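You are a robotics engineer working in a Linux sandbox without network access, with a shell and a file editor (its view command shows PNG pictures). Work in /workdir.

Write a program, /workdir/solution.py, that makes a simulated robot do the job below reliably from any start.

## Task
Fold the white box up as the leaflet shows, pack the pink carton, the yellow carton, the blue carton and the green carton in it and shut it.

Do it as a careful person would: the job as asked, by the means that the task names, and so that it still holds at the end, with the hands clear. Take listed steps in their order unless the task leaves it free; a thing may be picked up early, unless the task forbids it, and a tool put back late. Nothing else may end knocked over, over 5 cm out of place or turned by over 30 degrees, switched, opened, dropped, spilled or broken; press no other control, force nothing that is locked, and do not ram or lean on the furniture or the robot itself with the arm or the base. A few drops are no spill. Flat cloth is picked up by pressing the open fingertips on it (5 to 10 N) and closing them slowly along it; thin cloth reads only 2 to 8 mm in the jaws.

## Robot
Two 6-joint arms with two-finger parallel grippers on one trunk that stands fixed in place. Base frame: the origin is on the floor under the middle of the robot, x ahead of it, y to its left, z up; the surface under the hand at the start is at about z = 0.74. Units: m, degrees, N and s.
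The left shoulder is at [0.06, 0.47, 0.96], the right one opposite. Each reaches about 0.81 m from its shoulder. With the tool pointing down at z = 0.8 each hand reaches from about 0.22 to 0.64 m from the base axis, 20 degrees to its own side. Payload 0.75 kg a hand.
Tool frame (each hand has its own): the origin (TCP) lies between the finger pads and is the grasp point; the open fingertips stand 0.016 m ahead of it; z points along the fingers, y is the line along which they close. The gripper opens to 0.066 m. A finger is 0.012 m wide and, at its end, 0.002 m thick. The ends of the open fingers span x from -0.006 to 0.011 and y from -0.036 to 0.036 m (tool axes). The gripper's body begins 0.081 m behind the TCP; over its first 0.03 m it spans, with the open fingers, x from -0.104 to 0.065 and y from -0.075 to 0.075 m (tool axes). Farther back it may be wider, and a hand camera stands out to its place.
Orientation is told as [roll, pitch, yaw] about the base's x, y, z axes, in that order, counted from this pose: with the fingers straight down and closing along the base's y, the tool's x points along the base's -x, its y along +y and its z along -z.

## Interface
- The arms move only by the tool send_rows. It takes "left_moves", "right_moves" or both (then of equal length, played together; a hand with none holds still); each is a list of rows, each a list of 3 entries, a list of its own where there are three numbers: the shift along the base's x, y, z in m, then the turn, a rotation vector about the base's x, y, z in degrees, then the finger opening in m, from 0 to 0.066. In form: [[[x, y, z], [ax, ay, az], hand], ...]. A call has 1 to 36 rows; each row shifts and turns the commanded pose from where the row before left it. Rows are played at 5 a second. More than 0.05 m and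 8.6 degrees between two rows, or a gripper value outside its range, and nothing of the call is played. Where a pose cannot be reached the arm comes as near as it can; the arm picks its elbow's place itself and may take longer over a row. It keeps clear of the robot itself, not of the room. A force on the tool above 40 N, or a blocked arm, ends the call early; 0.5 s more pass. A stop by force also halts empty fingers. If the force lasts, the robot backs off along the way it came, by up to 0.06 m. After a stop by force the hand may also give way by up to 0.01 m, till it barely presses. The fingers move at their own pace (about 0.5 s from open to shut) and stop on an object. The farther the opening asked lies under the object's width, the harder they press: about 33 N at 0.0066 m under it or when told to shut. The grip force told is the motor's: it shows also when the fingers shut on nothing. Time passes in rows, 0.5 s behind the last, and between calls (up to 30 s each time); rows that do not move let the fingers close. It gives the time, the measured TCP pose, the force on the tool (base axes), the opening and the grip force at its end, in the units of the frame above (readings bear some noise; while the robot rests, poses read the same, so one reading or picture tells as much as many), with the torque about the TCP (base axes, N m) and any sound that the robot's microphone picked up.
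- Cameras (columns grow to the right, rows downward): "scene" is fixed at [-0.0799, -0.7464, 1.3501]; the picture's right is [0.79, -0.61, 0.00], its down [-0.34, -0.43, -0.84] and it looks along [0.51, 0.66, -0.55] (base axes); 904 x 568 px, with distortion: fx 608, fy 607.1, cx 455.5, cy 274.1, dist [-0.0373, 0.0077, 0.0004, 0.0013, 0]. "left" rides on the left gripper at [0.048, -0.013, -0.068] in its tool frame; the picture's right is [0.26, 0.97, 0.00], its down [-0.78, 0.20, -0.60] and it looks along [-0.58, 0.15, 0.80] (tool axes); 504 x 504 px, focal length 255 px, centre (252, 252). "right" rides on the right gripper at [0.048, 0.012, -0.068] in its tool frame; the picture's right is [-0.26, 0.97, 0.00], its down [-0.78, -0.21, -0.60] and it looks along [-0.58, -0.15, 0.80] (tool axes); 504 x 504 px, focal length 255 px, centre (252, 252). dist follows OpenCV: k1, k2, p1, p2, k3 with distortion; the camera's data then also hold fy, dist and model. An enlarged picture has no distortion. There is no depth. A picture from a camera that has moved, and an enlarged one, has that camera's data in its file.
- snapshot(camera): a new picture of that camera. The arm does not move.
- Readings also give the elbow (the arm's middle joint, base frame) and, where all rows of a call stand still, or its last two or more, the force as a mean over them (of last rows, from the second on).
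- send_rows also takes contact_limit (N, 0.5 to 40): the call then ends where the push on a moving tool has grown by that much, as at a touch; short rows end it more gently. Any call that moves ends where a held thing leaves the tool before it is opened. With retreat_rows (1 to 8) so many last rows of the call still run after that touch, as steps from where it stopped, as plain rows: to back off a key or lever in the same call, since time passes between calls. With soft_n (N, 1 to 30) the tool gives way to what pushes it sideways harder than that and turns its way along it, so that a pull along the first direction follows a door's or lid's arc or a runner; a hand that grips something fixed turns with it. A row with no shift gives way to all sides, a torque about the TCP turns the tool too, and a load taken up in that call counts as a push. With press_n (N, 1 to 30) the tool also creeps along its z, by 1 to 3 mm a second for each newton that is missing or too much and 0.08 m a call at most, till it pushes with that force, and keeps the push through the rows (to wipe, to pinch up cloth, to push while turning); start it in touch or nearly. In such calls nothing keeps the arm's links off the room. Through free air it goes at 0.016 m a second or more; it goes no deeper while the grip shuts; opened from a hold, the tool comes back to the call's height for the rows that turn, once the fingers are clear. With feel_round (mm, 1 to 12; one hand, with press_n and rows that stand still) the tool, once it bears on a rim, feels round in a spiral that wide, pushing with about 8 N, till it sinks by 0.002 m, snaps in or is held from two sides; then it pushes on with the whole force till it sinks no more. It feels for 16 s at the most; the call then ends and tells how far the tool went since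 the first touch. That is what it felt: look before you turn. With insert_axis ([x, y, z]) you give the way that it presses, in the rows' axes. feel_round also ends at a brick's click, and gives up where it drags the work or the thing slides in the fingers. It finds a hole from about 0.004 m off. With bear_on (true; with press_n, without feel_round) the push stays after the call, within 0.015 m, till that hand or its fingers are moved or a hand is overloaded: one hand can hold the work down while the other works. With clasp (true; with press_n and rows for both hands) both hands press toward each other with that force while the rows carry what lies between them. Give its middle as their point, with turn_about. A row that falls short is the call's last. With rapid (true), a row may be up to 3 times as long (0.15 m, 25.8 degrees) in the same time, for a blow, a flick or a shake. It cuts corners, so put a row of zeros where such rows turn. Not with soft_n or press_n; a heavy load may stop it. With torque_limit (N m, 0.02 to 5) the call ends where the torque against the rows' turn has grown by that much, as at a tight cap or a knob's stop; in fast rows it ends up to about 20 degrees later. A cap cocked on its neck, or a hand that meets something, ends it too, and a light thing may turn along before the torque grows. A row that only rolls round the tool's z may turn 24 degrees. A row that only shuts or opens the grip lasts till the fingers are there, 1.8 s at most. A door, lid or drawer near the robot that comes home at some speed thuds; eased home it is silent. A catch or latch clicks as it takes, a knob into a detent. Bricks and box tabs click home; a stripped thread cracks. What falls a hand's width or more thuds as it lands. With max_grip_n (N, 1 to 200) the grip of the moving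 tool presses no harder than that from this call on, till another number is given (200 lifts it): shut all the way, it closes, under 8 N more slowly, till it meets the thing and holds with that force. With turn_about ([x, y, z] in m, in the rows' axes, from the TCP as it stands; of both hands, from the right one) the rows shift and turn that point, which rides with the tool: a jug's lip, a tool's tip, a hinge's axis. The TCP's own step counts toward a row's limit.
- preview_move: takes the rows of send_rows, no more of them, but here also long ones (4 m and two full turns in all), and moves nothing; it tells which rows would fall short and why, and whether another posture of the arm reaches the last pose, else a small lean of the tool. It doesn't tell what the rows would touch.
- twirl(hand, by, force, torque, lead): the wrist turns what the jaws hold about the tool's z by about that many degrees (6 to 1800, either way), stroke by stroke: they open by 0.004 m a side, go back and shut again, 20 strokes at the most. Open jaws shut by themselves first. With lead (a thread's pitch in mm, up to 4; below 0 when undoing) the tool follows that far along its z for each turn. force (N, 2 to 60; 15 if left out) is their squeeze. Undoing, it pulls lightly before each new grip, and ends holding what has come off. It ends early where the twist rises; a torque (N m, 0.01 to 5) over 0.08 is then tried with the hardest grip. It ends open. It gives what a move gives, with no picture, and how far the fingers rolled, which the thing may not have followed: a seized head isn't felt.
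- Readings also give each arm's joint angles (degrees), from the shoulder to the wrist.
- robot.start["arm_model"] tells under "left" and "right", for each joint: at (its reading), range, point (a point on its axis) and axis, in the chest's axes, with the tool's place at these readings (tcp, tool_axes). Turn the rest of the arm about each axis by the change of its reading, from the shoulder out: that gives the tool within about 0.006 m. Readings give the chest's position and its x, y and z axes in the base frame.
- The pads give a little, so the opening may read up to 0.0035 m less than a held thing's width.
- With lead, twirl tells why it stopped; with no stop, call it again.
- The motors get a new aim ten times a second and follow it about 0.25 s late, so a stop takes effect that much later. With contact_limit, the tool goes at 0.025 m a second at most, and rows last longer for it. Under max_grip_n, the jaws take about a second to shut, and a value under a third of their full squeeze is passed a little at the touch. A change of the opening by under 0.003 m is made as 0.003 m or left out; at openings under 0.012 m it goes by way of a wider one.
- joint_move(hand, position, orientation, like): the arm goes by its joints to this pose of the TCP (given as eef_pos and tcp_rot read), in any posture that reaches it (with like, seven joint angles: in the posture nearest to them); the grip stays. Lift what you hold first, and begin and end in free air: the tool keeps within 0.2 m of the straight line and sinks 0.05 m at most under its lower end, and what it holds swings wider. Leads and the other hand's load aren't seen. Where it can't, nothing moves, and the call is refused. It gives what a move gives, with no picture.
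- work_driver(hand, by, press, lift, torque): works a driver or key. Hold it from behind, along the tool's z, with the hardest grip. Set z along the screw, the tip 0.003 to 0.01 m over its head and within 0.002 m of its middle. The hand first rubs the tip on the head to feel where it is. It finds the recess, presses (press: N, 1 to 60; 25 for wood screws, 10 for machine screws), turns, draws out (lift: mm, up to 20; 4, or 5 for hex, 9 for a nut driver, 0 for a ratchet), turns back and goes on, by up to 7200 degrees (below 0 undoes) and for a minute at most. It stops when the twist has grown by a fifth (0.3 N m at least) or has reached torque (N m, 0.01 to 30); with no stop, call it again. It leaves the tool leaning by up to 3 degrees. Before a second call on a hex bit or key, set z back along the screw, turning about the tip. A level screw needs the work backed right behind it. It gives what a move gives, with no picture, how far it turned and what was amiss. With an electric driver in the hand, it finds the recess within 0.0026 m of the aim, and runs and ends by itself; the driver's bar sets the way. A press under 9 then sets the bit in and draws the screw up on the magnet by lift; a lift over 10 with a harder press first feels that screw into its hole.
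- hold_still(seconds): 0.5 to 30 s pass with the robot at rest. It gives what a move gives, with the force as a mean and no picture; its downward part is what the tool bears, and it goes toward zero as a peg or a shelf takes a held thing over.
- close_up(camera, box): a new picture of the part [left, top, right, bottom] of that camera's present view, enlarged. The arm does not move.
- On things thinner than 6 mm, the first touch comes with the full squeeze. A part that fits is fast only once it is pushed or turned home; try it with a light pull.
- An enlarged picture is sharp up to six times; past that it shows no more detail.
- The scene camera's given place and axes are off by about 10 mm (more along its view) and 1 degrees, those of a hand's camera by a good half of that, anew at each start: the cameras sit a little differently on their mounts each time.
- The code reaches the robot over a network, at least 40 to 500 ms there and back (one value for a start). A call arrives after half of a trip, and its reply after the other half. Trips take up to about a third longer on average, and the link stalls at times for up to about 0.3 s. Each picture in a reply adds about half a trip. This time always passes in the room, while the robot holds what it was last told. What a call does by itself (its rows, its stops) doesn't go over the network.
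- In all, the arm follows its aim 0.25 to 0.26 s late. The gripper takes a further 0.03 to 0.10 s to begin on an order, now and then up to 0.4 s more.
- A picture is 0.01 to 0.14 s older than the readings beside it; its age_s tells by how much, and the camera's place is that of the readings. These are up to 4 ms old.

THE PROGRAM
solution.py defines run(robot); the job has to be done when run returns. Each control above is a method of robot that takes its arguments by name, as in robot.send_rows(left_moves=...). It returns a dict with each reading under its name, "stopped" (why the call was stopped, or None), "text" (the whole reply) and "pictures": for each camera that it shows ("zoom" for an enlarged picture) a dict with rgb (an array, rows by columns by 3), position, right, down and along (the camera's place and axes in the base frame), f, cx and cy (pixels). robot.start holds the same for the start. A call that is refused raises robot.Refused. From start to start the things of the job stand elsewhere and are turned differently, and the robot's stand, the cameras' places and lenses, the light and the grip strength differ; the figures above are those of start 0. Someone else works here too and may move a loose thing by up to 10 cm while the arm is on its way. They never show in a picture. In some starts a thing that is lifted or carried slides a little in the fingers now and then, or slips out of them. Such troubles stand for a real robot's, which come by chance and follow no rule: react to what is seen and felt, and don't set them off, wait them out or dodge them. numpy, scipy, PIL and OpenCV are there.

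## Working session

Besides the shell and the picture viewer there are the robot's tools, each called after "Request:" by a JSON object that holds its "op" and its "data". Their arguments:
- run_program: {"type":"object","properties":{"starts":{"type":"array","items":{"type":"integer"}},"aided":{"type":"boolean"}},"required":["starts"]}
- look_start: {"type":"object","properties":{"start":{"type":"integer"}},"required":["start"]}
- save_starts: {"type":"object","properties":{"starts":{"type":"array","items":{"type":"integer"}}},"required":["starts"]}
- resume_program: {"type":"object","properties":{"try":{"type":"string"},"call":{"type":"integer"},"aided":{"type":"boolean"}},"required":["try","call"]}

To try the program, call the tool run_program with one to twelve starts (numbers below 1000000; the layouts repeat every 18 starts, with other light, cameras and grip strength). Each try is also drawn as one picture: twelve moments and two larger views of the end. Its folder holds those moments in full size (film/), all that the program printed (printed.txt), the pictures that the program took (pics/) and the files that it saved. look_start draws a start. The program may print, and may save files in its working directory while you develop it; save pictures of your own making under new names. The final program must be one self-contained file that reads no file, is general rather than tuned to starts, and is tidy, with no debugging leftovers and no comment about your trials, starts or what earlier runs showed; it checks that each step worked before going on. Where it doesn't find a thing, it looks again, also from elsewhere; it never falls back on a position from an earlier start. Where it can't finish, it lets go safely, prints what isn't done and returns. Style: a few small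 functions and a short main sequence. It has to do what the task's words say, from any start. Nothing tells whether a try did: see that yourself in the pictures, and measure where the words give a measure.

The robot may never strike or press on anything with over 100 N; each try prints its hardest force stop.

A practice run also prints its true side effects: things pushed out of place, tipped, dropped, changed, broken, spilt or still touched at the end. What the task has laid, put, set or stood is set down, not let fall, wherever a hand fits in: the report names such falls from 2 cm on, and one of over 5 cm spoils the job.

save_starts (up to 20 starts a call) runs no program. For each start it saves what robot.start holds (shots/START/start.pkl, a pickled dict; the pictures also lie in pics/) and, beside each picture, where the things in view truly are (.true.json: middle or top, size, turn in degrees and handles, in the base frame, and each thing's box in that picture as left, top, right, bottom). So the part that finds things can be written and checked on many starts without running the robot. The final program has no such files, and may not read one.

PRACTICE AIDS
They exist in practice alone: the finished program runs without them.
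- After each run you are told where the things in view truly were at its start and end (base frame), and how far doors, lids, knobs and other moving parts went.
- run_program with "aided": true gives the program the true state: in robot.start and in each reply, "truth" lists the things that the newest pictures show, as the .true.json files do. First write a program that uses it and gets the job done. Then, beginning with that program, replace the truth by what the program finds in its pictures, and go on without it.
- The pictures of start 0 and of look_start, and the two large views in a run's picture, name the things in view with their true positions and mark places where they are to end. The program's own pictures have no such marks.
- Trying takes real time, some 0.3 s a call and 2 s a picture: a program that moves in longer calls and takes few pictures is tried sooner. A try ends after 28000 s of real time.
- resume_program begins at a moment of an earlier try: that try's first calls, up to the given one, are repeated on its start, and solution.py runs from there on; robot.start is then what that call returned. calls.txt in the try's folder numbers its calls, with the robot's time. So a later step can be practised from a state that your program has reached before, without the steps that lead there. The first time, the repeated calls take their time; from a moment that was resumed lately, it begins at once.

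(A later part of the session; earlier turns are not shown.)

```bash
cd /workdir; cat src/a_base.py
```

```text
"""Fold the white mailer box, pack the four cartons in it and shut it.

Lengths are in mm, angles in degrees, forces in N. The box's own axes: x to its right side,
y to its back wall, z up. A hand's pose is that of the point midway between its fingertips.
"""
import re
from collections import namedtuple
from functools import reduce
from itertools import product

import cv2
import numpy as np
from scipy.ndimage import map_coordinates, maximum_filter
from scipy.optimize import least_squares
from scipy.spatial.transform import Rotation

X, Y, Z = np.eye(3)


class Failed(Exception):
    """A step that could not be done."""


class Stopped(Failed):
    """A move that the robot cut short."""


# ---------------------------------------------------------------- geometry

def sin(a):
    return np.sin(np.radians(a))


def cos(a):
    return np.cos(np.radians(a))


def atan2(y, x):
    return np.degrees(np.arctan2(y, x))


def wrap(a):
    return (a + 180) % 360 - 180


def unit(v):
    return np.asarray(v, float) / np.linalg.norm(v)


def heading(angle):
    return np.array([cos(angle), sin(angle)])


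def level(angle):
    return np.array([cos(angle), sin(angle), 0])


def turn(vector):
    """Rotation matrix of a rotation vector."""
    return cv2.Rodrigues(np.radians(np.asarray(vector, float)))[0]


def turn_vector(R):
    return Rotation.from_matrix(R).as_rotvec(degrees=True)


def pointing_down(across):
    """Axes of a hand that points down and closes along this level direction."""
    return np.column_stack([np.cross(across, -Z), across, -Z])


# ---------------------------------------------------------------- the arms

SHOULDER = {'left': np.array([60., 470, 960]), 'right': np.array([60., -470, 960])}
UPPER_ARM, FOREARM, WRIST, CRANK = 305.9, 300.0, 200.0, 11.31
WRIST_TO_TOOL = np.array([[0., 0, 1], [0, 1, 0], [-1, 0, 0]])
TIPS = np.array([3.6, 0, 16])
STIFFNESS = np.array([86, 530, 455, 100, 400, 100])  # N m per radian
OPEN = 66
PLATFORM_EDGE, PLATFORM_TOP = 178, 840  # the robot's own platform overhangs the table

# press: force that the hand is to exert; finger: which fingertip exerts it (-1 or 1, 0 for both);
# squeeze: how much narrower than the gap the fingers are told to be.
Pose = namedtuple('Pose', 'p R gap press finger squeeze', defaults=(np.zeros(3), 0, 0))


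def forward(hand, q):
    F = turn(Z * q[0]) @ turn(Y * (q[1] + q[2] - 90))
    R = F @ turn(X * q[3]) @ turn(Y * q[4]) @ turn(X * q[5]) @ WRIST_TO_TOOL
    elbow = SHOULDER[hand] + turn(Z * q[0]) @ turn(Y * (q[1] + CRANK)) @ Z * UPPER_ARM
    return elbow + F[:, 0] * FOREARM + R @ (Z * WRIST + TIPS), R


def wrist_from_shoulder(hand, p, R):
    return p - R @ (Z * WRIST + TIPS) - SHOULDER[hand]


def inverse(hand, p, R, near=None):
    """Joint angles for a pose, or for many: those nearest to `near`, else those with the plain wrist."""
    x, y, z = wrist_from_shoulder(hand, p, R).T
    d = np.sqrt(x * x + y * y + z * z)
    up, down = (np.degrees(np.arccos(np.clip((a * a + d * d - b * b) / (2 * a * d), -1, 1)))
                for a, b in ((UPPER_ARM, FOREARM), (FOREARM, UPPER_ARM)))
    waist, slope = atan2(y, x), down - atan2(z, np.hypot(x, y))
    forearm = Rotation.from_euler('ZY', np.array([waist, slope]).T, degrees=True).as_matrix()
    W = (WRIST_TO_TOOL @ R.swapaxes(-1, -2) @ forearm).T
    q = np.array([waist, 90 + slope - down - up - CRANK, up + down + CRANK, atan2(W[1, 0], -W[2, 0]),
                  atan2(np.hypot(*W[1:, 0]), W[0, 0]), atan2(W[0, 1], W[0, 2])]).T
    if near is None:
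        return q
    flipped = q * [1, 1, 1, 1, -1, 1] + [0, 0, 0, 180, 0, 180]
    return min((near + wrap(c - near) for c in (q, flipped)), key=lambda c: abs(c - near).sum())


def hand_balls(pose):
    """The middles and radii of balls that fill a hand."""
    g = pose.gap / 2
    balls = np.array([(x, k * y, -back, radius) for k in (1, -1) for x, y, back, radius in (
        (0, g, 2, 4), (0, g, 16, 12), (-4, 1.1 * g, 61, 30), (-8, 40, 104, 37), (48, 12, 90, 16))]
        + [(-80, 0, -115, 26), (0, 0, -155, 42), (0, 0, -216, 42)])
    return pose.p[..., None, :] + balls[:, :3] @ pose.R.swapaxes(-1, -2), balls[:, 3]


def reach_to_spare(hand, pose):
    """By about how much a pose could shift before the arm is stretched, at a joint's end or at the platform."""
    q, (middles, radii) = inverse(hand, pose.p, pose.R).T, hand_balls(pose)
    platform = np.hypot(np.maximum(middles[..., 0] - PLATFORM_EDGE, 0), np.maximum(middles[..., 2] - PLATFORM_TOP, 0))
    joints = np.min([68 - q[1], 174 - q[2], q[4] - 9, 122 - q[4], 168 - abs(q[3]), 168 - abs(q[5])], 0)
    return np.min([592 - np.linalg.norm(wrist_from_shoulder(hand, pose.p, pose.R), axis=-1), 4 * joints,
                   np.where(platform < radii + 60, platform - radii, 60).min(-1)], 0)


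def between_hands(a, b):
    """The room between two hands in these poses."""
    (p, r), (q, s) = hand_balls(a), hand_balls(b)
    return (np.linalg.norm(p[:, None] - q, axis=-1) - r[:, None] - s).min()


def joint_play(q):
    """How far the joints sag under the arm's weight, and how far they trail for their friction."""
    hand = (turn(Y * (q[1] + q[2] - 90)) @ turn(X * q[3]) @ turn(Y * q[4]))[0, 0]
    elbow = 0.0152 * FOREARM * sin(q[1] + q[2]) + 0.745 * hand
    shoulder = elbow + 0.0309 * UPPER_ARM * sin(q[1] + CRANK)
    return (np.array([0, 0.11 * shoulder, 0.15 * elbow, 0, 0, 0]),
            np.array([0.19, 0.43 + 0.028 * abs(shoulder), 0.47, 0.2, 0.18, 0.2]))


def joint_give(hand, q, pose):
    """How far the joints' aims must lie beyond the joints for the hand to press as the pose asks."""
    def finger(angles):
        p, R = forward(hand, angles)
        return p + R[:, 1] * pose.finger * pose.gap / 2
    levers = np.array([finger(q + e * 0.1) - finger(q) for e in np.eye(6)]) / np.radians(0.1) / 1000
    return np.degrees(levers @ pose.press / STIFFNESS)


class Arm:
    """One arm: its readings, and the rows that bring it to a pose in spite of its soft joints."""

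    def __init__(self, hand, reply):
        self.hand = hand
        self.offset = np.zeros(6)
        self.read(reply)
        self.restart(min(OPEN, round(self.opening)))
        self.aim = self.tool(self.q - joint_play(self.q)[0])

    def tool(self, q):
        p, R = forward(self.hand, q)
        return p - R @ TIPS, R

    def read(self, reply):
        R = Rotation.from_euler('xyz', reply[self.hand + '_tcp_rot'], degrees=True).as_matrix() * [-1, 1, -1]
        p = np.array(reply[self.hand + '_eef_pos']) * 1000 + R @ TIPS
        m = -1 if self.hand == 'left' else 1
        self.q = inverse(self.hand, p, R, np.delete(reply[self.hand + '_joint angles'], 2) * [m, 1, 1, m, 1, m])
        self.opening = reply[self.hand + '_finger_gap'] * 1000
        self.grip = reply[self.hand + '_finger_force']
        self.force = np.array(reply[self.hand + '_force'])

    def restart(self, gap):
        """Go on from where the arm is, as the robot does after a stop."""
        self.want, self.driven, self.trail = self.q.copy(), self.q.copy(), np.zeros(6)
        self.aim, self.adrift = self.tool(self.q), True
        self.last = self.pose()._replace(gap=gap)

    def trim(self):
        """In free air: put the aim right by part of what the hand is off its goal."""
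        (p, R), (p0, R0) = self.tool(self.q), self.tool(self.want)
        k, self.adrift = 1 if self.adrift else 0.6, False
        self.aim = self.aim[0] + k * (p - p0), turn(k * turn_vector(R @ R0.T)) @ self.aim[1]

    def pose(self):
        return Pose(*forward(self.hand, self.q + self.offset), self.opening)

    def goal(self):
        p, R = forward(self.hand, self.want + self.offset)
        return self.last._replace(p=p, R=R)

    def steps(self, poses, shift, angle):
        """The path through these poses, in steps of one row."""
        a, out = self.goal(), []
        for b in poses:
            w = turn_vector(b.R @ a.R.T)
            n = int(max(np.linalg.norm(b.p - a.p) / shift, np.linalg.norm(w) / angle) + 0.999) or 1
            out += [Pose(a.p + (b.p - a.p) * k, turn(w * k) @ a.R, a.gap + (b.gap - a.gap) * k,
                         a.press + (b.press - a.press) * k, b.finger or a.finger, b.squeeze)
                    for k in np.arange(1, n + 1) / n]
            a = b
        return out

    def row(self, pose):
        wrist = wrist_from_shoulder(self.hand, pose.p, pose.R)
        p = pose.p - wrist * max(0, 1 - 598 / np.linalg.norm(wrist))
        self.want = inverse(self.hand, p, pose.R, self.want + self.offset) - self.offset
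        self.trail = np.clip(self.trail + (self.want - self.driven) / 0.05, -1, 1)
        self.driven, self.last = self.want, pose
        give, (sag, play) = joint_give(self.hand, self.want, pose), joint_play(self.want)
        load = give / 0.06 * (np.linalg.norm(pose.press) > 15)
        q = self.want + give - sag + np.clip(self.trail + load, -1, 1) * play
        before, self.aim = self.aim, self.tool(q)
        return ((self.aim[0] - before[0]) / 1000, turn_vector(self.aim[1] @ before[1].T),
                float(np.clip(pose.gap - pose.squeeze, 0, OPEN)) / 1000)


# ---------------------------------------------------------------- the box as a model

CARD, HALF_CARD = 3, 1.5
SLOT_X, SLOT_Y = (35, 71), (-76.5, -72.5)
Panel = namedtuple('Panel', 'parent crease outward outline')


def make_panels():
    """The panels of the flat blank, parents first."""
    def both(*half):
        return np.array([*half, *((-x, y) for x, y in half[::-1])], float)

    panels = {
        'base': Panel(None, (0, 0), (0, 1), both((96.5, -81.5), (96.5, 81.5))),
        'front wall': Panel('base', (0, -81.5), (0, -1), both((97.3, -135.5), (97.3, -81.5))),
        'wall top': Panel('front wall', (0, -135), (0, -1), both((93, -141.5), (93, -135))),
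        'inner wall': Panel('wall top', (0, -141.5), (0, -1), both((90, -193.5), (93, -141.5))),
        'back wall': Panel('base', (0, 81.5), (0, 1), both((97, 81.5), (97, 135))),
        'lid': Panel('back wall', (0, 135), (0, 1), both((92.2, 135), (92.2, 287.2))),
        'lid flap': Panel('lid', (0, 287.2), (0, 1), both((86.7, 287.2), (75.3, 331.5)))}
    right = {
        'side': ('base', (96.5, 0), (1, 0), [(96.5, -78.5), (149.5, -78.5), (149.5, 78.5), (96.5, 78.5)]),
        'front ear': ('side', (123, -78.5), (0, -1),
                      [(99.5, -138.5), (138, -138.5), (148, -117), (148, -78.5), (99.5, -78.5)]),
        'back ear': ('side', (123, 78.5), (0, 1),
                     [(99.5, 78.5), (148, 78.5), (148, 117), (138, 138.5), (99.5, 138.5)]),
        'lid wing': ('lid', (92.2, 210), (1, 0),
                     [(92.2, 139.3), (107.6, 146), (119.8, 159), (129.2, 174.3), (136.7, 190), (136.7, 264),
                      (92.2, 280.3)])}
    for side, k in (('left ', -1), ('right ', 1)):
        for name, (parent, crease, outward, outline) in right.items():
            panels[side + name] = Panel(side + parent if parent == 'side' else parent, (k * crease[0], crease[1]),
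                                        (k * outward[0], outward[1]), (np.array(outline) * [k, 1])[::k])
    return panels


PANELS = make_panels()
NAMES = list(PANELS)


def carried_by(creases):
    """The numbers of the panels that turn with any of these creases."""
    def carried(name):
        return name is not None and (name in creases or carried(PANELS[name].parent))
    return [i for i, name in enumerate(NAMES) if carried(name)]


def bounds(outline):
    """The planes round a panel, its two faces first: their outward normals and their distances."""
    sides = np.roll(outline, -1, 0) - outline
    normals = sides[:, ::-1] * [1, -1] / np.linalg.norm(sides, axis=1)[:, None]
    return np.vstack([Z, -Z, np.insert(normals, 2, 0, 1)]), np.r_[HALF_CARD, HALF_CARD, (outline * normals).sum(1)]


BOUNDS = [bounds(panel.outline) for panel in PANELS.values()]


def on_blank(xy):
    return any((normals[2:, :2] @ xy < distances[2:]).all() for normals, distances in BOUNDS)


def make_rims():
    """Points along the rims of all panels' faces: their panel, their place in the blank, and the rim's direction."""
    rows = [[0, k * x, y, HALF_CARD, 1, 0, 0] for k in (1, -1) for x in range(38, 70, 5) for y in SLOT_Y]
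    for i, (name, panel) in enumerate(PANELS.items()):
        for a, b in zip(panel.outline, np.roll(panel.outline, -1, 0)):
            count = int(np.linalg.norm(b - a) / 5)
            for p in a + (b - a) * (np.arange(count)[:, None] + 0.5) / max(count, 1):
                if not (name == 'inner wall' and p[1] < -193 and SLOT_X[0] - 2 < abs(p[0]) < SLOT_X[1] + 2):
                    rows += [[i, *p, z, *unit(b - a), 0] for z in (HALF_CARD, -HALF_CARD)]
    rows = np.array(rows)
    return rows[:, 0].astype(int), rows[:, 1:4], rows[:, 4:]


RIM_PANEL, RIM_POINT, RIM_ALONG = make_rims()
# For each plane round each panel, whether it is white: faces and folds are, cut edges are brown.
WHITE = [np.array([True, True, *(on_blank((a + b) / 2 + n[:2]) for a, b, n in
                                 zip(panel.outline, np.roll(panel.outline, -1, 0), normals[2:]))])
         for panel, (normals, _) in zip(PANELS.values(), BOUNDS)]


def place_panels(centre, yaw, angles):
    """For each panel, the turn and shift that take its middle plane from the flat blank to its place."""
    Rs, shifts = [turn(Z * yaw)], [centre + Z * HALF_CARD]
    for name, angle in zip(NAMES[1:], angles):
        panel = PANELS[name]
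        parent, crease = NAMES.index(panel.parent), np.array([*panel.crease, 0])
        bend = turn(np.array([panel.outward[1], -panel.outward[0], 0]) * angle)
        shifts.append(shifts[parent] + Rs[parent] @ (crease - bend @ crease))
        Rs.append(Rs[parent] @ bend)
    return np.array(Rs), np.array(shifts)


def rim_points(Rs, shifts, k):
    return np.einsum('nij,nj->ni', Rs[RIM_PANEL[k]], RIM_POINT[k]) + shifts[RIM_PANEL[k]]


def cast_rays(Rs, shifts, eye, points):
    """For the rays from the eye through these points: 1 where they meet white card, and how far before the point."""
    nearest, white = np.full(len(points), np.inf), np.zeros(len(points), int)
    for i, (normals, distances) in enumerate(BOUNDS):
        start, rays = (eye - shifts[i]) @ Rs[i], (points - eye) @ Rs[i]
        slope = normals @ rays.T + 1e-12
        t = (distances - normals @ start)[:, None] / slope
        entering = np.where(slope < 0, t, 0)
        enter = entering.max(0)
        k = np.flatnonzero((enter > 0) & (enter < np.minimum(nearest, np.where(slope > 0, t, np.inf).min(0))))
        nearest[k], white[k] = enter[k], WHITE[i][entering[:, k].argmax(0)]
        if i == 0:
            x, y, _ = (start + rays[k] * enter[k, None]).T
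            white[k[(SLOT_X[0] < abs(x)) & (abs(x) < SLOT_X[1]) & (SLOT_Y[0] < y) & (y < SLOT_Y[1])]] = 0
    return white, (1 - nearest) * np.linalg.norm(points - eye, axis=1)


# ---------------------------------------------------------------- pictures

Camera = namedtuple('Camera', 'R eye f centre')
SIZE = 504
TIP_CORNERS = np.array([[5.2, -33, 0], [-5.1, -33, 0], [-5.1, 33, 0], [5.2, 33, 0]])
# The ways in which the flanks of each open finger leave its end, as the right hand's camera sees them.
FLANKS = np.array([[[-39, 22.5], [-8.2, 44]], [[21, 40], [45, 4]]])


def pixels(camera, points):
    d = (points - camera.eye) @ camera.R
    return camera.centre + camera.f * d[..., :2] / np.maximum(d[..., 2:], 1)


def brightness(picture):
    """Log brightness, in which an edge is as high in shadow as in light, and brown is dark."""
    return cv2.GaussianBlur(np.log(picture['rgb'] @ np.float32([0.05, 0.25, 0.7]) + 25), (0, 0), 0.8)


def sample(image, uv):
    return map_coordinates(image, [uv[..., 1], uv[..., 0]], order=1, mode='nearest')


def find_steps(image, uv, normals, reach):
    """How far along each normal the best step from bright to dark lies, and its height."""
    s = np.arange(-reach - 1, reach + 1.1, 0.5)
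    values = sample(image, uv[:, None] + normals[:, None] * s[:, None])
    drop, s = values[:, :-4] - values[:, 4:], s[2:-2]
    k = np.clip((drop * np.exp(-0.5 * (s / reach) ** 2)).argmax(1), 1, len(s) - 2)
    a, b, c = (drop[np.arange(len(k)), k + j] for j in (-1, 0, 1))
    return s[k] + np.clip(0.25 * (a - c) / np.minimum(a - 2 * b + c, -1e-6), -0.5, 0.5), b


def edge_maps(image, radius):
    """For each of 24 directions, whether the picture steps down that way within so many pixels."""
    dx, dy = (cv2.Sobel(image, -1, *order, scale=-1 / 8) for order in ((1, 0), (0, 1)))
    disc = cv2.getStructuringElement(cv2.MORPH_ELLIPSE, (2 * radius + 1,) * 2)
    steps = (dx * c + dy * s - 2 * abs(dx * s - dy * c)
             for c, s in np.float32([(cos(a), sin(a)) for a in range(0, 360, 15)]))
    return np.array([cv2.GaussianBlur(cv2.dilate(np.clip(step / 0.035 - 0.3, 0, 1), disc), (0, 0), radius / 2)
                     for step in steps])


def edge_response(maps, uv, normals):
    cells, way = np.int32(np.clip(uv + 0.5, 0, SIZE - 1)), atan2(normals[..., 1], normals[..., 0])
    return maps[np.int32(way / 15 + 24.5) % 24, cells[..., 1], cells[..., 0]]


def finger_edges(corners):
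    """Points along the flank, end and flank of each open finger, given its end's corners, and their inward normals."""
    corners = corners.reshape(-1, 2, 2, 2)
    outlines = np.concatenate([corners[:, :, :1] + FLANKS[:, :1], corners, corners[:, :, 1:] + FLANKS[:, 1:]], 2)
    t = np.diff(outlines, axis=2)[..., None, :]
    uv = outlines[:, :, :3, None] + t * np.linspace(0.13, 0.87, 12)[:, None]
    return uv, t[..., ::-1] * [-1, 1] / np.linalg.norm(t, axis=-1, keepdims=True) + 0 * uv


def find_corners(image, corners, reach):
    """The corners of the fingers' ends where their edges meet in the picture, and the share of edges found."""
    uv, normals = (v.reshape(-1, 2) for v in finger_edges(corners))
    gap, height = find_steps(image, uv, normals, reach)
    lines = np.array([cv2.fitLine(np.float32(points), cv2.DIST_HUBER, 0, 0.01, 0.01).reshape(2, 2)
                      for points in (uv + normals * gap[:, None]).reshape(6, -1, 2)], float)
    return np.array([a[1] + a[0] * np.linalg.lstsq(np.column_stack([a[0], -b[0]]), b[1] - a[1], rcond=None)[0][0]
                     for a, b in zip(lines[[0, 1, 3, 4]], lines[[1, 2, 4, 5]])]), (height > 0.25).mean()


Mount = namedtuple('Mount', 'camera clear misfit')


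def find_mount(arm, picture):
    """Where the camera sits on the hand, from the open fingertips, and which pixels they leave clear."""
    p, R = forward(arm.hand, arm.q)
    axes = np.column_stack([picture['right'], picture['down'], picture['along']])
    camera = Camera(R.T @ axes, (np.array(picture['position']) * 1000 - p) @ R, picture['f'],
                    np.array([picture['cx'], picture['cy']]) - 0.5)
    k = 1 if arm.hand == 'right' else -1
    image = brightness(picture)[:, ::k].copy()

    def corners_from(eye):
        return (pixels(camera._replace(eye=eye), TIP_CORNERS * [1, k, 1]) - camera.centre) * [k, 1] + camera.centre

    eyes = camera.eye + np.mgrid[-18:19:1.5, -18:19:1.5, -18:19:2].reshape(3, -1).T
    scores = edge_response(edge_maps(image, 3), *finger_edges(corners_from(eyes[:, None]))).sum((1, 2, 3))
    corners = corners_from(eyes[scores.argmax()])
    for reach in (6, 4, 3):
        corners, share = find_corners(image, corners, reach)
    fit = least_squares(lambda eye: (corners_from(eye) - corners).ravel(), camera.eye, loss='soft_l1')
    clear = np.ones(image.shape, np.uint8)
    for (a, b), (u, v) in zip(corners_from(fit.x).reshape(2, 2, 2), FLANKS):
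        cv2.fillPoly(clear, [np.int32([a + 15 * u, a, b, b + 15 * v])], 0)
    clear = cv2.erode(clear, np.ones((15, 15), np.uint8))[:, ::k] > 0
    return Mount(camera._replace(eye=fit.x), clear, abs(fit.fun).max() + 5 * (1 - share))


# ---------------------------------------------------------------- where everything is

# The estimate: per arm six joint offsets and the camera's tilt on its mount; the box's place and yaw;
# the creases' angles; and the small error that each picture's pose has of its own.
ARM_PART = {'right': slice(0, 9), 'left': slice(9, 18)}
CENTRE, YAW, ANGLES, JITTER = slice(18, 21), 21, slice(22, 36), slice(36, 42)
PLACE = [18, 19, YAW]
ARM_SPREAD, JITTER_SPREAD = [1.2, 0.7, 0.7, 2, 1.5, 2, 0.6, 0.6, 0.6], [0.3, 0.3, 0.3, 0.15, 0.15, 0.15]


def angle_index(name):
    return ANGLES.start + NAMES.index(name) - 1


Fit = namedtuple('Fit', 'score share x covariance expected found')


def bent(x, name, angle):
    return np.where(np.arange(len(x)) == angle_index(name), angle, x)


class View:
    """What a hand's camera sees from one pose, and how well an estimate agrees with its picture."""

    def __init__(self, hand, q, mount, x, other_hand, picture=None):
        self.hand, self.q, self.mount = hand, q.copy(), mount
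        camera = self.camera(x)
        grid = np.moveaxis(np.mgrid[2:SIZE:4, 2:SIZE:4][::-1], 0, -1)
        rays = np.insert((grid - camera.centre) / camera.f, 2, 1, -1) @ camera.R.T
        rays /= np.linalg.norm(rays, axis=-1, keepdims=True)
        free = camera.eye[0] + rays[..., 0] / rays[..., 2] * (PLATFORM_TOP - camera.eye[2]) > PLATFORM_EDGE
        for middle, radius in zip(*hand_balls(other_hand)):
            middle = middle - camera.eye
            free &= rays @ middle < np.sqrt(max(middle @ middle - (radius + 14) ** 2, 0))
        self.clear = np.pad((free & mount.clear[2::4, 2::4])[1:-1, 1:-1], 1)
        if picture:
            self.rgb, self.image = picture['rgb'], brightness(picture)
            self.brown = cv2.GaussianBlur(np.log(self.rgb + np.float32(20)) @ np.float32([1, 0, -1]), (0, 0), 1)

    def camera(self, x):
        part, jitter = x[ARM_PART[self.hand]], x[JITTER]
        p, R = forward(self.hand, self.q + part[:6])
        R = turn(jitter[3:]) @ R @ turn(part[6:])
        return self.mount.camera._replace(R=R @ self.mount.camera.R, eye=p + jitter[:3] + R @ self.mount.camera.eye)

    def shows(self, uv):
        cells = np.int32(np.clip(uv, 0, SIZE - 1)) // 4
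        return self.clear[cells[..., 1], cells[..., 0]]

    def edges(self, x, unsure=()):
        """The rims at which white ends: their numbers, points, ways from white to dark, and ways along them."""
        camera, (Rs, shifts) = self.camera(x), place_panels(x[CENTRE], x[YAW], x[ANGLES])
        points = rim_points(Rs, shifts, slice(None))
        along = np.einsum('nij,nj->ni', Rs[RIM_PANEL], RIM_ALONG)
        k = np.flatnonzero(~np.isin(RIM_PANEL, carried_by(unsure)))
        across = np.cross(along, points - camera.eye)
        across *= (np.linalg.norm(points - camera.eye, axis=1) / camera.f / np.linalg.norm(across, axis=1))[:, None]
        for width in (0.1, 1.6):
            (a, hidden), (b, covered) = (cast_rays(Rs, shifts, camera.eye, points[k] + across[k] * w)
                                         for w in (-width, width))
            across[k] *= (a - b)[:, None]
            k = k[a > b] if width > 1 else k[(a != b) & (np.maximum(hidden, covered) < 3)]
        return k, points[k], across[k], along[k]

    def project(self, camera, points, out, along):
        """Pixels, normals in the picture, and weights (0 where an edge can't be seen)."""
        uv = pixels(camera, points)
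        t = pixels(camera, points + along) - uv
        length = np.hypot(t[..., 0], t[..., 1]) + 1e-9
        normals = t[..., ::-1] * [1, -1] / length[..., None]
        width = ((pixels(camera, points + out) - uv) * normals).sum(-1)
        usable = self.shows(uv) & ((points - camera.eye) @ camera.R[:, 2] > 20)
        return uv, normals * np.sign(width)[..., None], usable * np.minimum(length, 1)

    def seen_edges(self, x, unsure=()):
        """The rims in sight: their numbers, pixels, normals and weights, and how the estimate moves them."""
        k, *edges = self.edges(x, unsure)
        uv, normals, weight = self.project(self.camera(x), *edges)
        k, uv, normals, weight = (v[weight > 0] for v in (k, uv, normals, weight))
        J, camera = np.zeros((len(k), len(x))), self.camera(x)
        points = rim_points(*place_panels(x[CENTRE], x[YAW], x[ANGLES]), k)
        for i, nudged in enumerate(x + np.eye(len(x)) * 0.01):
            moved = (pixels(camera, rim_points(*place_panels(nudged[CENTRE], nudged[YAW], nudged[ANGLES]), k))
                     if CENTRE.start <= i < ANGLES.stop else pixels(self.camera(nudged), points))
            J[:, i] = ((moved - uv) * normals).sum(1) / 0.01
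        return k, uv, normals, weight, J

    def doubt_left(self, x, covariance, wanted):
        """How unsure a picture from here would leave these parts of the estimate."""
        *_, weight, J = self.seen_edges(x)
        after = np.linalg.inv(np.linalg.inv(covariance) + J.T @ (J * weight[:, None]) / 25)
        return np.log(np.diag(after)[wanted]).sum() / 2

    def support(self, maps, *edges):
        uv, normals, weight = self.project(*edges)
        return (weight * (edge_response(maps, uv, normals) - 0.35)).sum(-1)

    def strip_support(self, x):
        """How much browner than their surroundings the cut edges are that face the camera."""
        camera, (Rs, shifts) = self.camera(x), place_panels(x[CENTRE], x[YAW], x[ANGLES])
        k = np.flatnonzero(RIM_POINT[:, 2] < 0)
        normals = Rs[RIM_PANEL[k]][:, :, 2]
        points = rim_points(Rs, shifts, k) + normals * HALF_CARD
        white, before = cast_rays(Rs, shifts, camera.eye, points)
        along = np.einsum('nij,nj->ni', Rs[RIM_PANEL[k]], RIM_ALONG[k])
        uv, across, weight = self.project(camera, points, normals, along)
        width = abs(((pixels(camera, points + normals * CARD) - uv) * across).sum(1))
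        beside = np.maximum(*(sample(self.brown, uv + across * (width[:, None] / 2 + 3) * side) for side in (1, -1)))
        return (weight * (np.clip(sample(self.brown, uv) - beside, 0, 0.15) - 0.02))[
            (white == 0) & (abs(before) < 1) & (width > 1.2)].sum()

    def likely_places(self, x, shift, angle, unsure=()):
        """Estimates with the box shifted and turned, by up to so much, to where the picture may show it."""
        camera, (_, points, out, along) = self.camera(x), self.edges(x, unsure)
        step, every = max(3, shift / 14), 1 + int(shift > 25) + int(shift > 60)
        maps = edge_maps(self.image, int(np.clip(0.7 * step * camera.f / (camera.eye[2] - x[CENTRE][2]), 3, 8)))
        grid, yaws = np.arange(-shift, shift + 0.1, step), np.arange(-angle, angle + 0.1, step * 0.4)
        shifts = np.stack([*np.meshgrid(grid, grid), np.zeros((len(grid),) * 2)], -1)
        scores = np.array([self.support(maps, camera, (points[::every] - x[CENTRE]) @ R + x[CENTRE] + shifts[:, :, None],
                                        out[::every] @ R, along[::every] @ R) for R in map(turn, np.outer(yaws, -Z))])
        scores -= (shifts ** 2).sum(-1) / shift ** 2
        peaks = np.argwhere((scores == maximum_filter(scores, 3)) & (scores >= min(0.6 * scores.max(), scores.max())))
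        for i, j, k in sorted(peaks, key=lambda peak: -scores[tuple(peak)])[:5]:
            guess = x.copy()
            guess[PLACE] += [*shifts[j, k, :2], yaws[i]]
            yield guess

    def likely_angles(self, x, name, low, high):
        """Estimates with a crease at the angles that the picture may show."""
        camera, maps = self.camera(x), edge_maps(self.image, 2)
        guesses = [bent(x, name, angle) for angle in np.arange(low, high + 0.1, 2)]
        scores = np.array([self.support(maps, camera, *self.edges(g)[1:]) + 8 * self.strip_support(g) for g in guesses])
        return [guesses[i] for i in np.argsort(-scores) if scores[i] == maximum_filter(scores, 7)[i]][:3]

    def fit(self, mean, covariance, x, unsure=()):
        """Kalman update from the cut edges, begun at x."""
        root = np.linalg.cholesky(covariance)
        z = np.linalg.solve(root, x - mean)
        for reach in (12, 8, 6, 4, 3, 3):
            k, uv, normals, seen, J = self.seen_edges(x, unsure)
            gap, height = find_steps(self.image, uv, normals, reach)
            weight = seen * np.clip((height - 0.05) / 0.15, 0, 1) * self.shows(uv + normals * gap[:, None])
            J, step = J @ root, np.zeros(len(x))
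            for scale in reach / np.array([1, 2, 4, 5]):
                w = weight / (1 + ((gap - J @ step) / scale) ** 2) ** 2 / max(2, reach / 1.5) ** 2
                information = J.T @ (J * w[:, None]) + np.eye(len(x))
                step = np.linalg.solve(information, J.T @ (w * gap) - z)
            z = z + step
            x = mean + root @ z
        found = (abs(gap - J @ step) < 1.5) & (height > 0.08)
        return Fit(seen[found].sum() - 0.7 * seen[~found].sum() - z @ z / 3, seen[found].sum() / (seen.sum() + 8), x,
                   root @ np.linalg.inv(information) @ root.T, k, k[found])
```

```bash
cd /workdir; cat src/b_cell.py src/b_room.py
```

```text
Crease = namedtuple('Crease', 'name low high')  # a crease whose angle is known to lie in this range only
PARK = {'left': Pose(np.array([300., 300, 950]), pointing_down(level(50)), OPEN),
        'right': Pose(np.array([310., -420, 950]), pointing_down(level(90)), OPEN)}


class Cell:
    """The robot's two arms, and what it knows of the box and of the things round it."""

    def __init__(self, robot):
        self.robot = robot
        self.reply = robot.hold_still(seconds=0.5)
        self.left, self.right = self.arms = [Arm(hand, self.reply) for hand in ('left', 'right')]
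        self.mounts, self.obstacles, self.table_edge, self.cartons = {}, [], 0, {}
        self.clicks, self.sight, self.fit = 0, None, None
        self.x = np.zeros(JITTER.stop)
        self.x[CENTRE], self.x[YAW] = (370, -190, 740), 180
        self.covariance = np.diag(np.square(ARM_SPREAD * 2 + [1, 1, 2, 1] + [0.2] * 14 + JITTER_SPREAD))

    def at(self, x, y, z=0.0):
        """A point of the box's axes in the robot's."""
        return self.x[CENTRE] + self.way(x, y, z)

    def way(self, x, y, z=0.0):
        return turn(Z * self.x[YAW]) @ np.array([x, y, z], float)

    def angle(self, name):
        return self.x[angle_index(name)]

    def rims(self):
        return rim_points(*place_panels(self.x[CENTRE], self.x[YAW], self.x[ANGLES]), slice(None, None, 9))

    def expect(self, name, angle, spread):
        self.forget(angle_index(name), spread)
        self.x[angle_index(name)] = angle

    def forget(self, index, spread):
        for i, s in np.broadcast(np.arange(len(self.x))[index], spread):
            self.covariance[i], self.covariance[:, i] = 0, 0
            self.covariance[i, i] = s * s

    def clearance(self, points):
        """How far these points are from the things that stand about."""
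        return reduce(np.minimum, (reduce(np.maximum, (points @ normal - distance for normal, distance in planes))
                                   for planes in self.obstacles), np.full(points.shape[:-1], 200.))

    def room(self, arm, pose):
        """By about how much a pose could shift and still be taken; one that presses needs the table under it."""
        middles, radii = hand_balls(pose)
        on_table = pose.p[..., 0] + pose.R[..., 0, 1] * pose.finger * pose.gap / 2 - self.table_edge
        return np.min([reach_to_spare(arm.hand, pose), (self.clearance(middles) - radii).min(-1),
                       on_table + 200 * (not pose.press.any())], 0)

    def other(self, arm):
        return self.left if arm is self.right else self.right

    def note(self, reply):
        self.reply = reply
        self.clicks += sum(str(value).count('click') for key, value in reply.items() if 'sound' in key)
        for arm in self.arms:
            arm.read(reply)

    def wait(self, seconds):
        self.note(self.robot.hold_still(seconds=seconds))

    def move(self, arm, poses, shift=28, angle=5.5, **options):
        """Go through these poses; tells whether the hand kept what it held."""
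        rows = []
        for offset, spin, gap in map(arm.row, arm.steps(poses, shift, angle)):
            n = 1 + int(max(np.linalg.norm(offset) / 0.048, np.linalg.norm(spin) / 8.3))
            rows += [[(offset / n).tolist(), (spin / n).tolist(), gap]] * n
        for i in range(0, len(rows), 36):
            self.note(self.robot.send_rows(**{arm.hand + '_moves': rows[i:i + 36]}, **options))
            if self.reply['stopped'] or 'out of reach' in self.reply['text']:
                self.recover(arm)
                return False
        return True

    def recover(self, moved):
        """A stop ends what both arms were told. If only a grip was lost, the other hand presses again."""
        stopped, other = self.reply['stopped'], self.other(moved)
        holding = other.goal()
        for arm in self.arms if stopped else [moved]:
            arm.restart(arm.last.gap)
        if not stopped or 'held thing' not in stopped:
            raise Stopped(f'the {moved.hand} hand cannot get where it is needed')
        if holding.press.any():
            self.move(other, [holding])

    def travel(self, arm, pose, margin=15):
        """Up over the box, across by the joints, and down to a pose in free air."""
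        def above(step, height):
            middles, radii = hand_balls(step)
            return step._replace(p=step.p + Z * max(0, height - (middles[:, 2] - radii).min()), press=np.zeros(3))

        def path(height):
            start, end = above(arm.goal(), height), above(pose, height)
            q0, q1 = inverse(arm.hand, start.p, start.R, arm.want), inverse(arm.hand, end.p, end.R)
            return [start] + [above(Pose(*forward(arm.hand, q), pose.gap), height)
                              for q in np.linspace(q0, q1, int(abs(q1 - q0).max() / 12) + 2)[1:]]

        lowest = max(self.rims()[:, 2].max(), self.x[CENTRE][2] + 55) + margin
        across = max(map(path, lowest + np.array([0, 30, 60])),
                     key=lambda steps: min([8] + [self.room(arm, step) for step in steps[1:-1]]))
        kept = self.move(arm, across + [pose], shift=38, angle=7)
        if kept:
            arm.trim()
        return kept

    def park(self, arm):
        if np.linalg.norm(arm.goal().p - PARK[arm.hand].p) > 60:
            self.travel(arm, PARK[arm.hand])

    def view(self, arm, picture=None):
        picture = picture or self.robot.snapshot(camera=arm.hand)['pictures'][arm.hand]
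        known = self.mounts.get(arm.hand)
        if not known or known.misfit > 3.5 and arm.opening > OPEN - 1:
            self.mounts[arm.hand] = min(filter(None, [known, find_mount(arm, picture)]), key=lambda m: m.misfit)
        return View(arm.hand, arm.q, self.mounts[arm.hand], self.x, self.other(arm).pose(), picture)

    def doubts(self, shift, angle, crease):
        """The estimate's covariance, if the box may have moved so far and this crease was bent."""
        variance = np.zeros(len(self.x))
        variance[PLACE] = np.square([shift, shift, angle]) / 4
        for i in carried_by([name for name in NAMES[1:] if self.angle(name) > 20]):
            variance[angle_index(NAMES[i])] = 4
        if crease:
            variance[angle_index(crease.name)] = (crease.high - crease.low) ** 2 / 4
        return self.covariance + np.diag(variance)

    def look(self, arm, shift=24, angle=8, crease=None, moved=True, least=0.55, picture=None):
        """Take a picture, seek the box within `shift` and `angle` of its place, and tell whether it was found."""
        self.x[JITTER] = 0
        self.forget(JITTER, JITTER_SPREAD)
        self.sight = view = self.view(arm, picture)
        covariance, unsure = self.doubts(shift * moved, angle * moved, crease), [crease.name] if crease else []
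        fits = []
        for x in view.likely_places(self.x, shift, angle, unsure):
            guesses = view.likely_angles(view.fit(self.x, covariance, x, unsure).x, *crease) if crease else [x]
            mean = bent(self.x, crease.name, (crease.low + crease.high) / 2) if crease else self.x
            fits += [view.fit(mean, covariance, guess) for guess in guesses]
            self.fit = max(fits, key=lambda fit: fit.score)
            if self.fit.share > 0.8:
                break
        if self.fit.share < least:
            return False
        self.x, self.covariance = self.fit.x, self.fit.covariance
        for each in self.arms:
            each.offset = self.x[ARM_PART[each.hand]][:6].copy()
        return True

    def confirm(self, arm):
        """Look at the box from just above where the hand is about to work."""
        if not self.look(arm, 7, 2, least=0.42):
            raise Failed('the box is not where it was')

    def most_telling(self, arm, poses, covariance, wanted, guesses):
        """Those poses that have room, in the order of the doubt that a picture from there would leave."""
        other, choices = self.other(arm).pose(), []
        for pose in poses:
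            if self.room(arm, pose) > 8 and between_hands(pose, other) > 35:
                q = inverse(arm.hand, pose.p, pose.R)
                view = View(arm.hand, q - arm.offset, self.mounts[arm.hand], self.x, other)
                doubt = max(view.doubt_left(x, covariance, wanted) for x in guesses)
                choices.append((doubt + abs(q - arm.q).max() / 100, pose))
        return [pose for _, pose in sorted(choices, key=lambda choice: choice[0])]

    def viewpoints(self, arm, point, height, crease):
        wanted = PLACE + [angle_index(crease.name)] * 2 if crease else PLACE
        guesses = [bent(self.x, crease.name, a) for a in np.linspace(crease.low, crease.high, 3)] if crease else [self.x]
        axes = [turn(Z * spin) @ pointing_down(unit(arm.goal().R[:, 1] * [1, 1, 0])) for spin in (0, 70, -70)]
        poses = [Pose(self.at(*point, height) + R[:, 0] * 30 + (dx, dy, 0), R, OPEN)
                 for R, dx, dy in product(axes, (-80, 0, 80), (-80, 0, 80))]
        return self.most_telling(arm, poses, self.doubts(20, 6, crease), wanted, guesses)

    def inspect(self, point=(0, 0), shift=20, angle=6, crease=None):
        """Look at this point of the box from above, and if the box isn't found, from elsewhere and more widely."""
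        for height, rank in ((160, 0), (190, 2), (230, 0), (230, 4), (260, 8)):
            poses = self.viewpoints(self.right, point, height, crease)
            if poses:
                self.travel(self.right, poses[min(rank, len(poses) - 1)])
                if self.look(self.right, shift, angle, crease):
                    return
                shift, angle = min(shift * 2.5, 130), min(angle * 2.5, 40)
            point = np.multiply(point, 0.6)
        raise Failed('the box is lost from sight')

    def hands_off(self):
        """Let go of whatever the hands hold, and lift them clear."""
        for arm in self.arms:
            for _ in range(3):
                try:
                    pose = arm.pose()._replace(gap=min(OPEN, arm.opening + 14))
                    if pose.p[2] < self.x[CENTRE][2] + 150:
                        self.move(arm, [pose, pose, pose._replace(p=pose.p - pose.R[:, 2] * 45 + Z * 25)],
                                  shift=12, max_grip_n=200)
                    self.park(arm)
                    break
                except Stopped:
                    self.wait(1)

    def repeat(self, stroke, done, tries, what, crease=None):
        """Make a stroke till its work is done; after a mishap, let go and look at the box afresh."""
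        for _ in range(tries):
            if done():
                return
            try:
                stroke()
            except Failed as mishap:
                print(f'Trying again: {mishap}.')
                self.hands_off()
                self.inspect(np.multiply(PANELS[crease].crease, 0.6) if crease else (0, 0), 45, 12,
                             Crease(crease, 0, 115) if crease else None)
        if not done():
            raise Failed(what)


# ---------------------------------------------------------------- the table, and where on it the box has room

TABLE_GRID = np.stack(np.meshgrid(np.arange(200, 700, 4.), np.arange(-720, 400, 4.), indexing='ij'), -1)
PLACES = np.array(list(product(range(250, 481, 10), range(-320, -19, 10), range(140, 221, 8))), float)
SIDES = 'left side', 'right side'


def carton_colours(rgb):
    """For each carton, in the order of packing, the pixels that have its colour."""
    red, green, blue = np.moveaxis(np.log(cv2.GaussianBlur(rgb, (0, 0), 0.8) + np.float32(12)), -1, 0)
    u, v, lit = red - green, blue - green, rgb.max(-1) > 40
    return {'pink': lit & (u > 0.25) & (v > 0.02), 'yellow': lit & (u + v < -0.42) & (u > -0.06) & (v < -0.55),
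            'blue': lit & (v - u > 0.25) & (v > 0.05), 'green': lit & (u < -0.15) & (v < -0.1)}


def find_obstacles(cell, views):
    """What is lighter or browner than the table, as planes that lean back like the leaflet; the board with the cartons is low."""
    points, raster = np.insert(TABLE_GRID, 2, cell.x[CENTRE][2], -1), np.zeros(TABLE_GRID.shape[:2], np.uint8)
    blank, votes, coloured = raster.copy(), np.zeros(raster.shape), raster.copy()
    for panel in PANELS.values():
        corners = np.array([cell.at(*corner)[:2] for corner in panel.outline]) - TABLE_GRID[0, 0]
        cv2.fillPoly(blank, [np.int32(corners[:, ::-1] / 4 + 0.5)], 1)
    open_table = (cv2.dilate(blank, np.ones((5, 5))) == 0) & (points[..., 0] > cell.table_edge)
    for view in views:
        camera = view.camera(cell.x)
        uv = np.float32(pixels(camera, points))
        shown = open_table & view.shows(uv) & (np.linalg.norm(points - camera.eye, axis=-1) < 620)
        rgb = cv2.remap(cv2.blur(view.rgb, (3, 3)), uv[..., 0], uv[..., 1], cv2.INTER_LINEAR)
        if shown.sum() > 1500:
            red, warmth = rgb[..., 0], (rgb[..., 0] + 8.) / (rgb[..., 2] + 8.)
            table = np.percentile(red[shown], 35)
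            wooden = (red > 0.9 * table) & (warmth > 1.17 * np.median(warmth[shown]))
            votes += shown * ((red > 1.45 * table) + 3 * wooden - 0.42)
            coloured |= shown & np.any(list(carton_colours(rgb).values()), 0)
    mask = cv2.morphologyEx(np.uint8(votes > 0), cv2.MORPH_OPEN, np.ones((3, 3)))
    for contour in cv2.findContours(mask, cv2.RETR_EXTERNAL, cv2.CHAIN_APPROX_SIMPLE)[0]:
        if cv2.contourArea(contour) > 100:
            hull = cv2.approxPolyDP(cv2.convexHull(contour, clockwise=True), 1, True)[:, 0]
            normals, distances = bounds(hull[:, ::-1] * 4 + TABLE_GRID[0, 0])
            planes = [((normal + Z * 0.6) / 1.17, (distance + 2 + 0.6 * cell.x[CENTRE][2]) / 1.17)
                      for normal, distance in zip(normals[2:], distances[2:])]
            low = (cv2.fillPoly(raster.copy(), [hull], 1) & coloured).sum() > 40
            yield planes + [(Z, cell.x[CENTRE][2] + 33)] * int(low)


def calibrate(cell, arm):
    """Look at the flat blank in several postures, which tells how far the arm's joints are from their readings."""
    views, wanted = [], [*range(JITTER.stop)[ARM_PART[arm.hand]][:6], CENTRE.stop - 1]
    for rank in range(8):
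        poses = []
        for y, height, spin, lean in product((-200, -70, 70, 200, 320), (90, 160), (-110, -55, 0, 55, 110), (0, 25)):
            across = unit(np.cross(Z, cell.at(0, y) - SHOULDER[arm.hand]))
            poses.append(Pose(cell.at(0, y, height), turn(across * -lean) @ turn(Z * spin) @ pointing_down(across), OPEN))
        poses = cell.most_telling(arm, poses, cell.covariance, wanted, [cell.x])
        if not poses:
            raise Failed(f'the box is out of the {arm.hand} hand\'s reach')
        cell.travel(arm, poses[min(2 * (rank - len(views)), len(poses) - 1)])
        if cell.look(arm, 30, 8, moved=False):
            views.append(cell.sight)
            if len(views) == 4:
                return views
        else:
            cell.park(arm)
            cell.inspect((0, 60), 45, 12)
            cell.park(cell.right)
    raise Failed('the box cannot be made out')


def survey(cell):
    """Find the box, the arms' errors and what stands near."""
    pictures = cell.robot.start['pictures']
    cell.view(cell.left, pictures['left'])
    if not cell.look(cell.right, 160, 180, picture=pictures['right']):
        for y in (-140, -60, -220):
            cell.travel(cell.right, Pose(np.array([360., y, 1000]), pointing_down(X), OPEN))
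            if cell.look(cell.right, 160, 180):
                break
        else:
            raise Failed('the box is not to be seen')
    cell.table_edge = min(cell.at(x, 0)[0] for x in (-149.5, 149.5)) - 15
    views = []
    for arm, lookouts in ((cell.right, ((330, -380, 90), (330, -170, 90))), (cell.left, ((330, 40, 90), (400, 260, 20)))):
        cell.park(cell.other(arm))
        views += calibrate(cell, arm)
        for x, y, across in lookouts:
            cell.travel(arm, Pose(np.array([x, y, 990.]), pointing_down(level(across)), OPEN))
            views.append(cell.view(arm))
    cell.park(cell.left)
    cell.obstacles = list(find_obstacles(cell, views))


def along_with_box(cell, places, points):
    """Where these points come to if the box goes to each of these places, and how they turn."""
    Rs = Rotation.from_euler('z', places[:, 2:] - cell.x[YAW], degrees=True).as_matrix()
    return (points - cell.x[CENTRE]) @ Rs.swapaxes(1, 2) + np.insert(places[:, :2], 2, cell.x[CENTRE][2], 1)[:, None], Rs


def room_at(cell, places, needs):
    """The room that the hands would have for these poses with the box at each of these places."""
    rooms = []
    for arm, pose in needs:
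        points, Rs = along_with_box(cell, places, pose.p[None])
        rooms.append(cell.room(arm, pose._replace(p=points[:, 0], R=Rs @ pose.R)))
    return np.min(rooms, 0)


def grip_from_above(x, name, point, side):
    """Place and axes of a hand that holds a side wall or an ear at this point of the blank."""
    (Rs, shifts), k = place_panels(x[CENTRE], x[YAW], x[ANGLES]), NAMES.index(name)
    across, down = Rs[k][:, 2] * side, Rs[k][:, 0] * -np.sign(point[0])
    return Rs[k] @ (*point, 0) + shifts[k], np.column_stack([np.cross(across, down), across, down])


def handles(cell):
    """The ways of moving the box: by a raised side wall, or else with the fingertips on its base."""
    grips = [Pose(*grip_from_above(cell.x, name, (np.sign(PANELS[name].crease[0]) * 132, y), side), 30)
             for name, y, side in product(SIDES, (20, -45), (1, -1)) if cell.angle(name) > 55]
    return grips or [Pose(cell.at(x, 20, CARD), pointing_down(cell.way(0, side)), OPEN, -Z * 14)
                     for x, side in product((-60, 60), (1, -1))]


def best_move(cell, places, rooms):
    """The handle and the place, out of these, that give most room for the least way; and that room."""
    here, arm = cell.x[PLACE], cell.right
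    way = np.column_stack([places[:, :2] - here[:2], wrap(places[:, 2] - here[2])])
    cost = 0.02 * np.hypot(way[:, 0], way[:, 1]) + 0.06 * abs(way[:, 2])
    rooms = np.minimum(rooms, places[:, 0] - cell.table_edge - 30)
    for part, allowance in ((1, 0), (0.65, 10), (0.3, 20)):
        rims = along_with_box(cell, here + way * part, cell.rims())[0]
        rooms = np.minimum(rooms, cell.clearance(rims).min(-1) + allowance + 4)
    choices = []
    for grip in handles(cell):
        with_grip = np.minimum(rooms, np.minimum(room_at(cell, places, [(arm, grip)]), cell.room(arm, grip)) * 4)
        with_grip[abs(way[:, 2]) > (5 if grip.press.any() else 50)] = -np.inf
        score = np.minimum(with_grip, 24) - cost
        choices.append((score.max(), grip, (here + way)[score.argmax()], with_grip[score.argmax()]))
    return max(choices, key=lambda choice: choice[0])[1:]


def slide_box(cell, grip, place):
    """Take the box by this handle and slide it over the table to another place."""
    arm, start = cell.right, cell.x[PLACE]
    count = int(max(np.linalg.norm(place[:2] - start[:2]) / 12, abs(place[2] - start[2]) / 3)) + 2
    points, Rs = along_with_box(cell, np.linspace(start, place, count), grip.p[None])
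    path = [grip._replace(p=p, R=R @ grip.R, gap=OPEN * grip.press.any()) for p, R in zip(points[:, 0], Rs)]

    def lifted(pose, rise, gap):
        return Pose(pose.p - pose.R[:, 2] * rise, pose.R, gap)

    cell.park(cell.left)
    cell.travel(arm, lifted(grip, 50, OPEN))
    cell.confirm(arm)
    cell.move(arm, [lifted(grip, rise, grip.gap) for rise in (25, 0)], shift=12)
    cell.move(arm, path[:1], max_grip_n=20)
    cell.move(arm, path, shift=15)
    cell.x[PLACE] = place
    cell.move(arm, [lifted(path[-1], rise, grip.gap) for rise in (0, 0, 50)], max_grip_n=200)
    cell.inspect((0, 60), 36, 10)


def make_room(cell, plans):
    """Choose among the plans for a step; if the hands have no room for any, slide the box to where they have."""
    for moves in range(5):
        rooms = {key: room_at(cell, cell.x[PLACE][None], needs)[0] for key, needs in plans().items()}
        key = max(rooms, key=lambda key: min(rooms[key], 12))
        if rooms[key] > 4 or moves == 4:
            break
        grip, place, room = best_move(cell, PLACES, np.max([room_at(cell, PLACES, n) for n in plans().values()], 0))
        if room < rooms[key] + 5:
            break
        slide_box(cell, grip, place)
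    return key


def turn_box_round(cell):
    """Turn the box some way toward having its front on the left, where both hands reach it."""
    places = PLACES[PLACES[:, 2] == 180] * [1, 1, 0] + Z * (cell.x[YAW] + np.clip(wrap(180 - cell.x[YAW]), -40, 40))
    slide_box(cell, *best_move(cell, places, 24)[:2])
```

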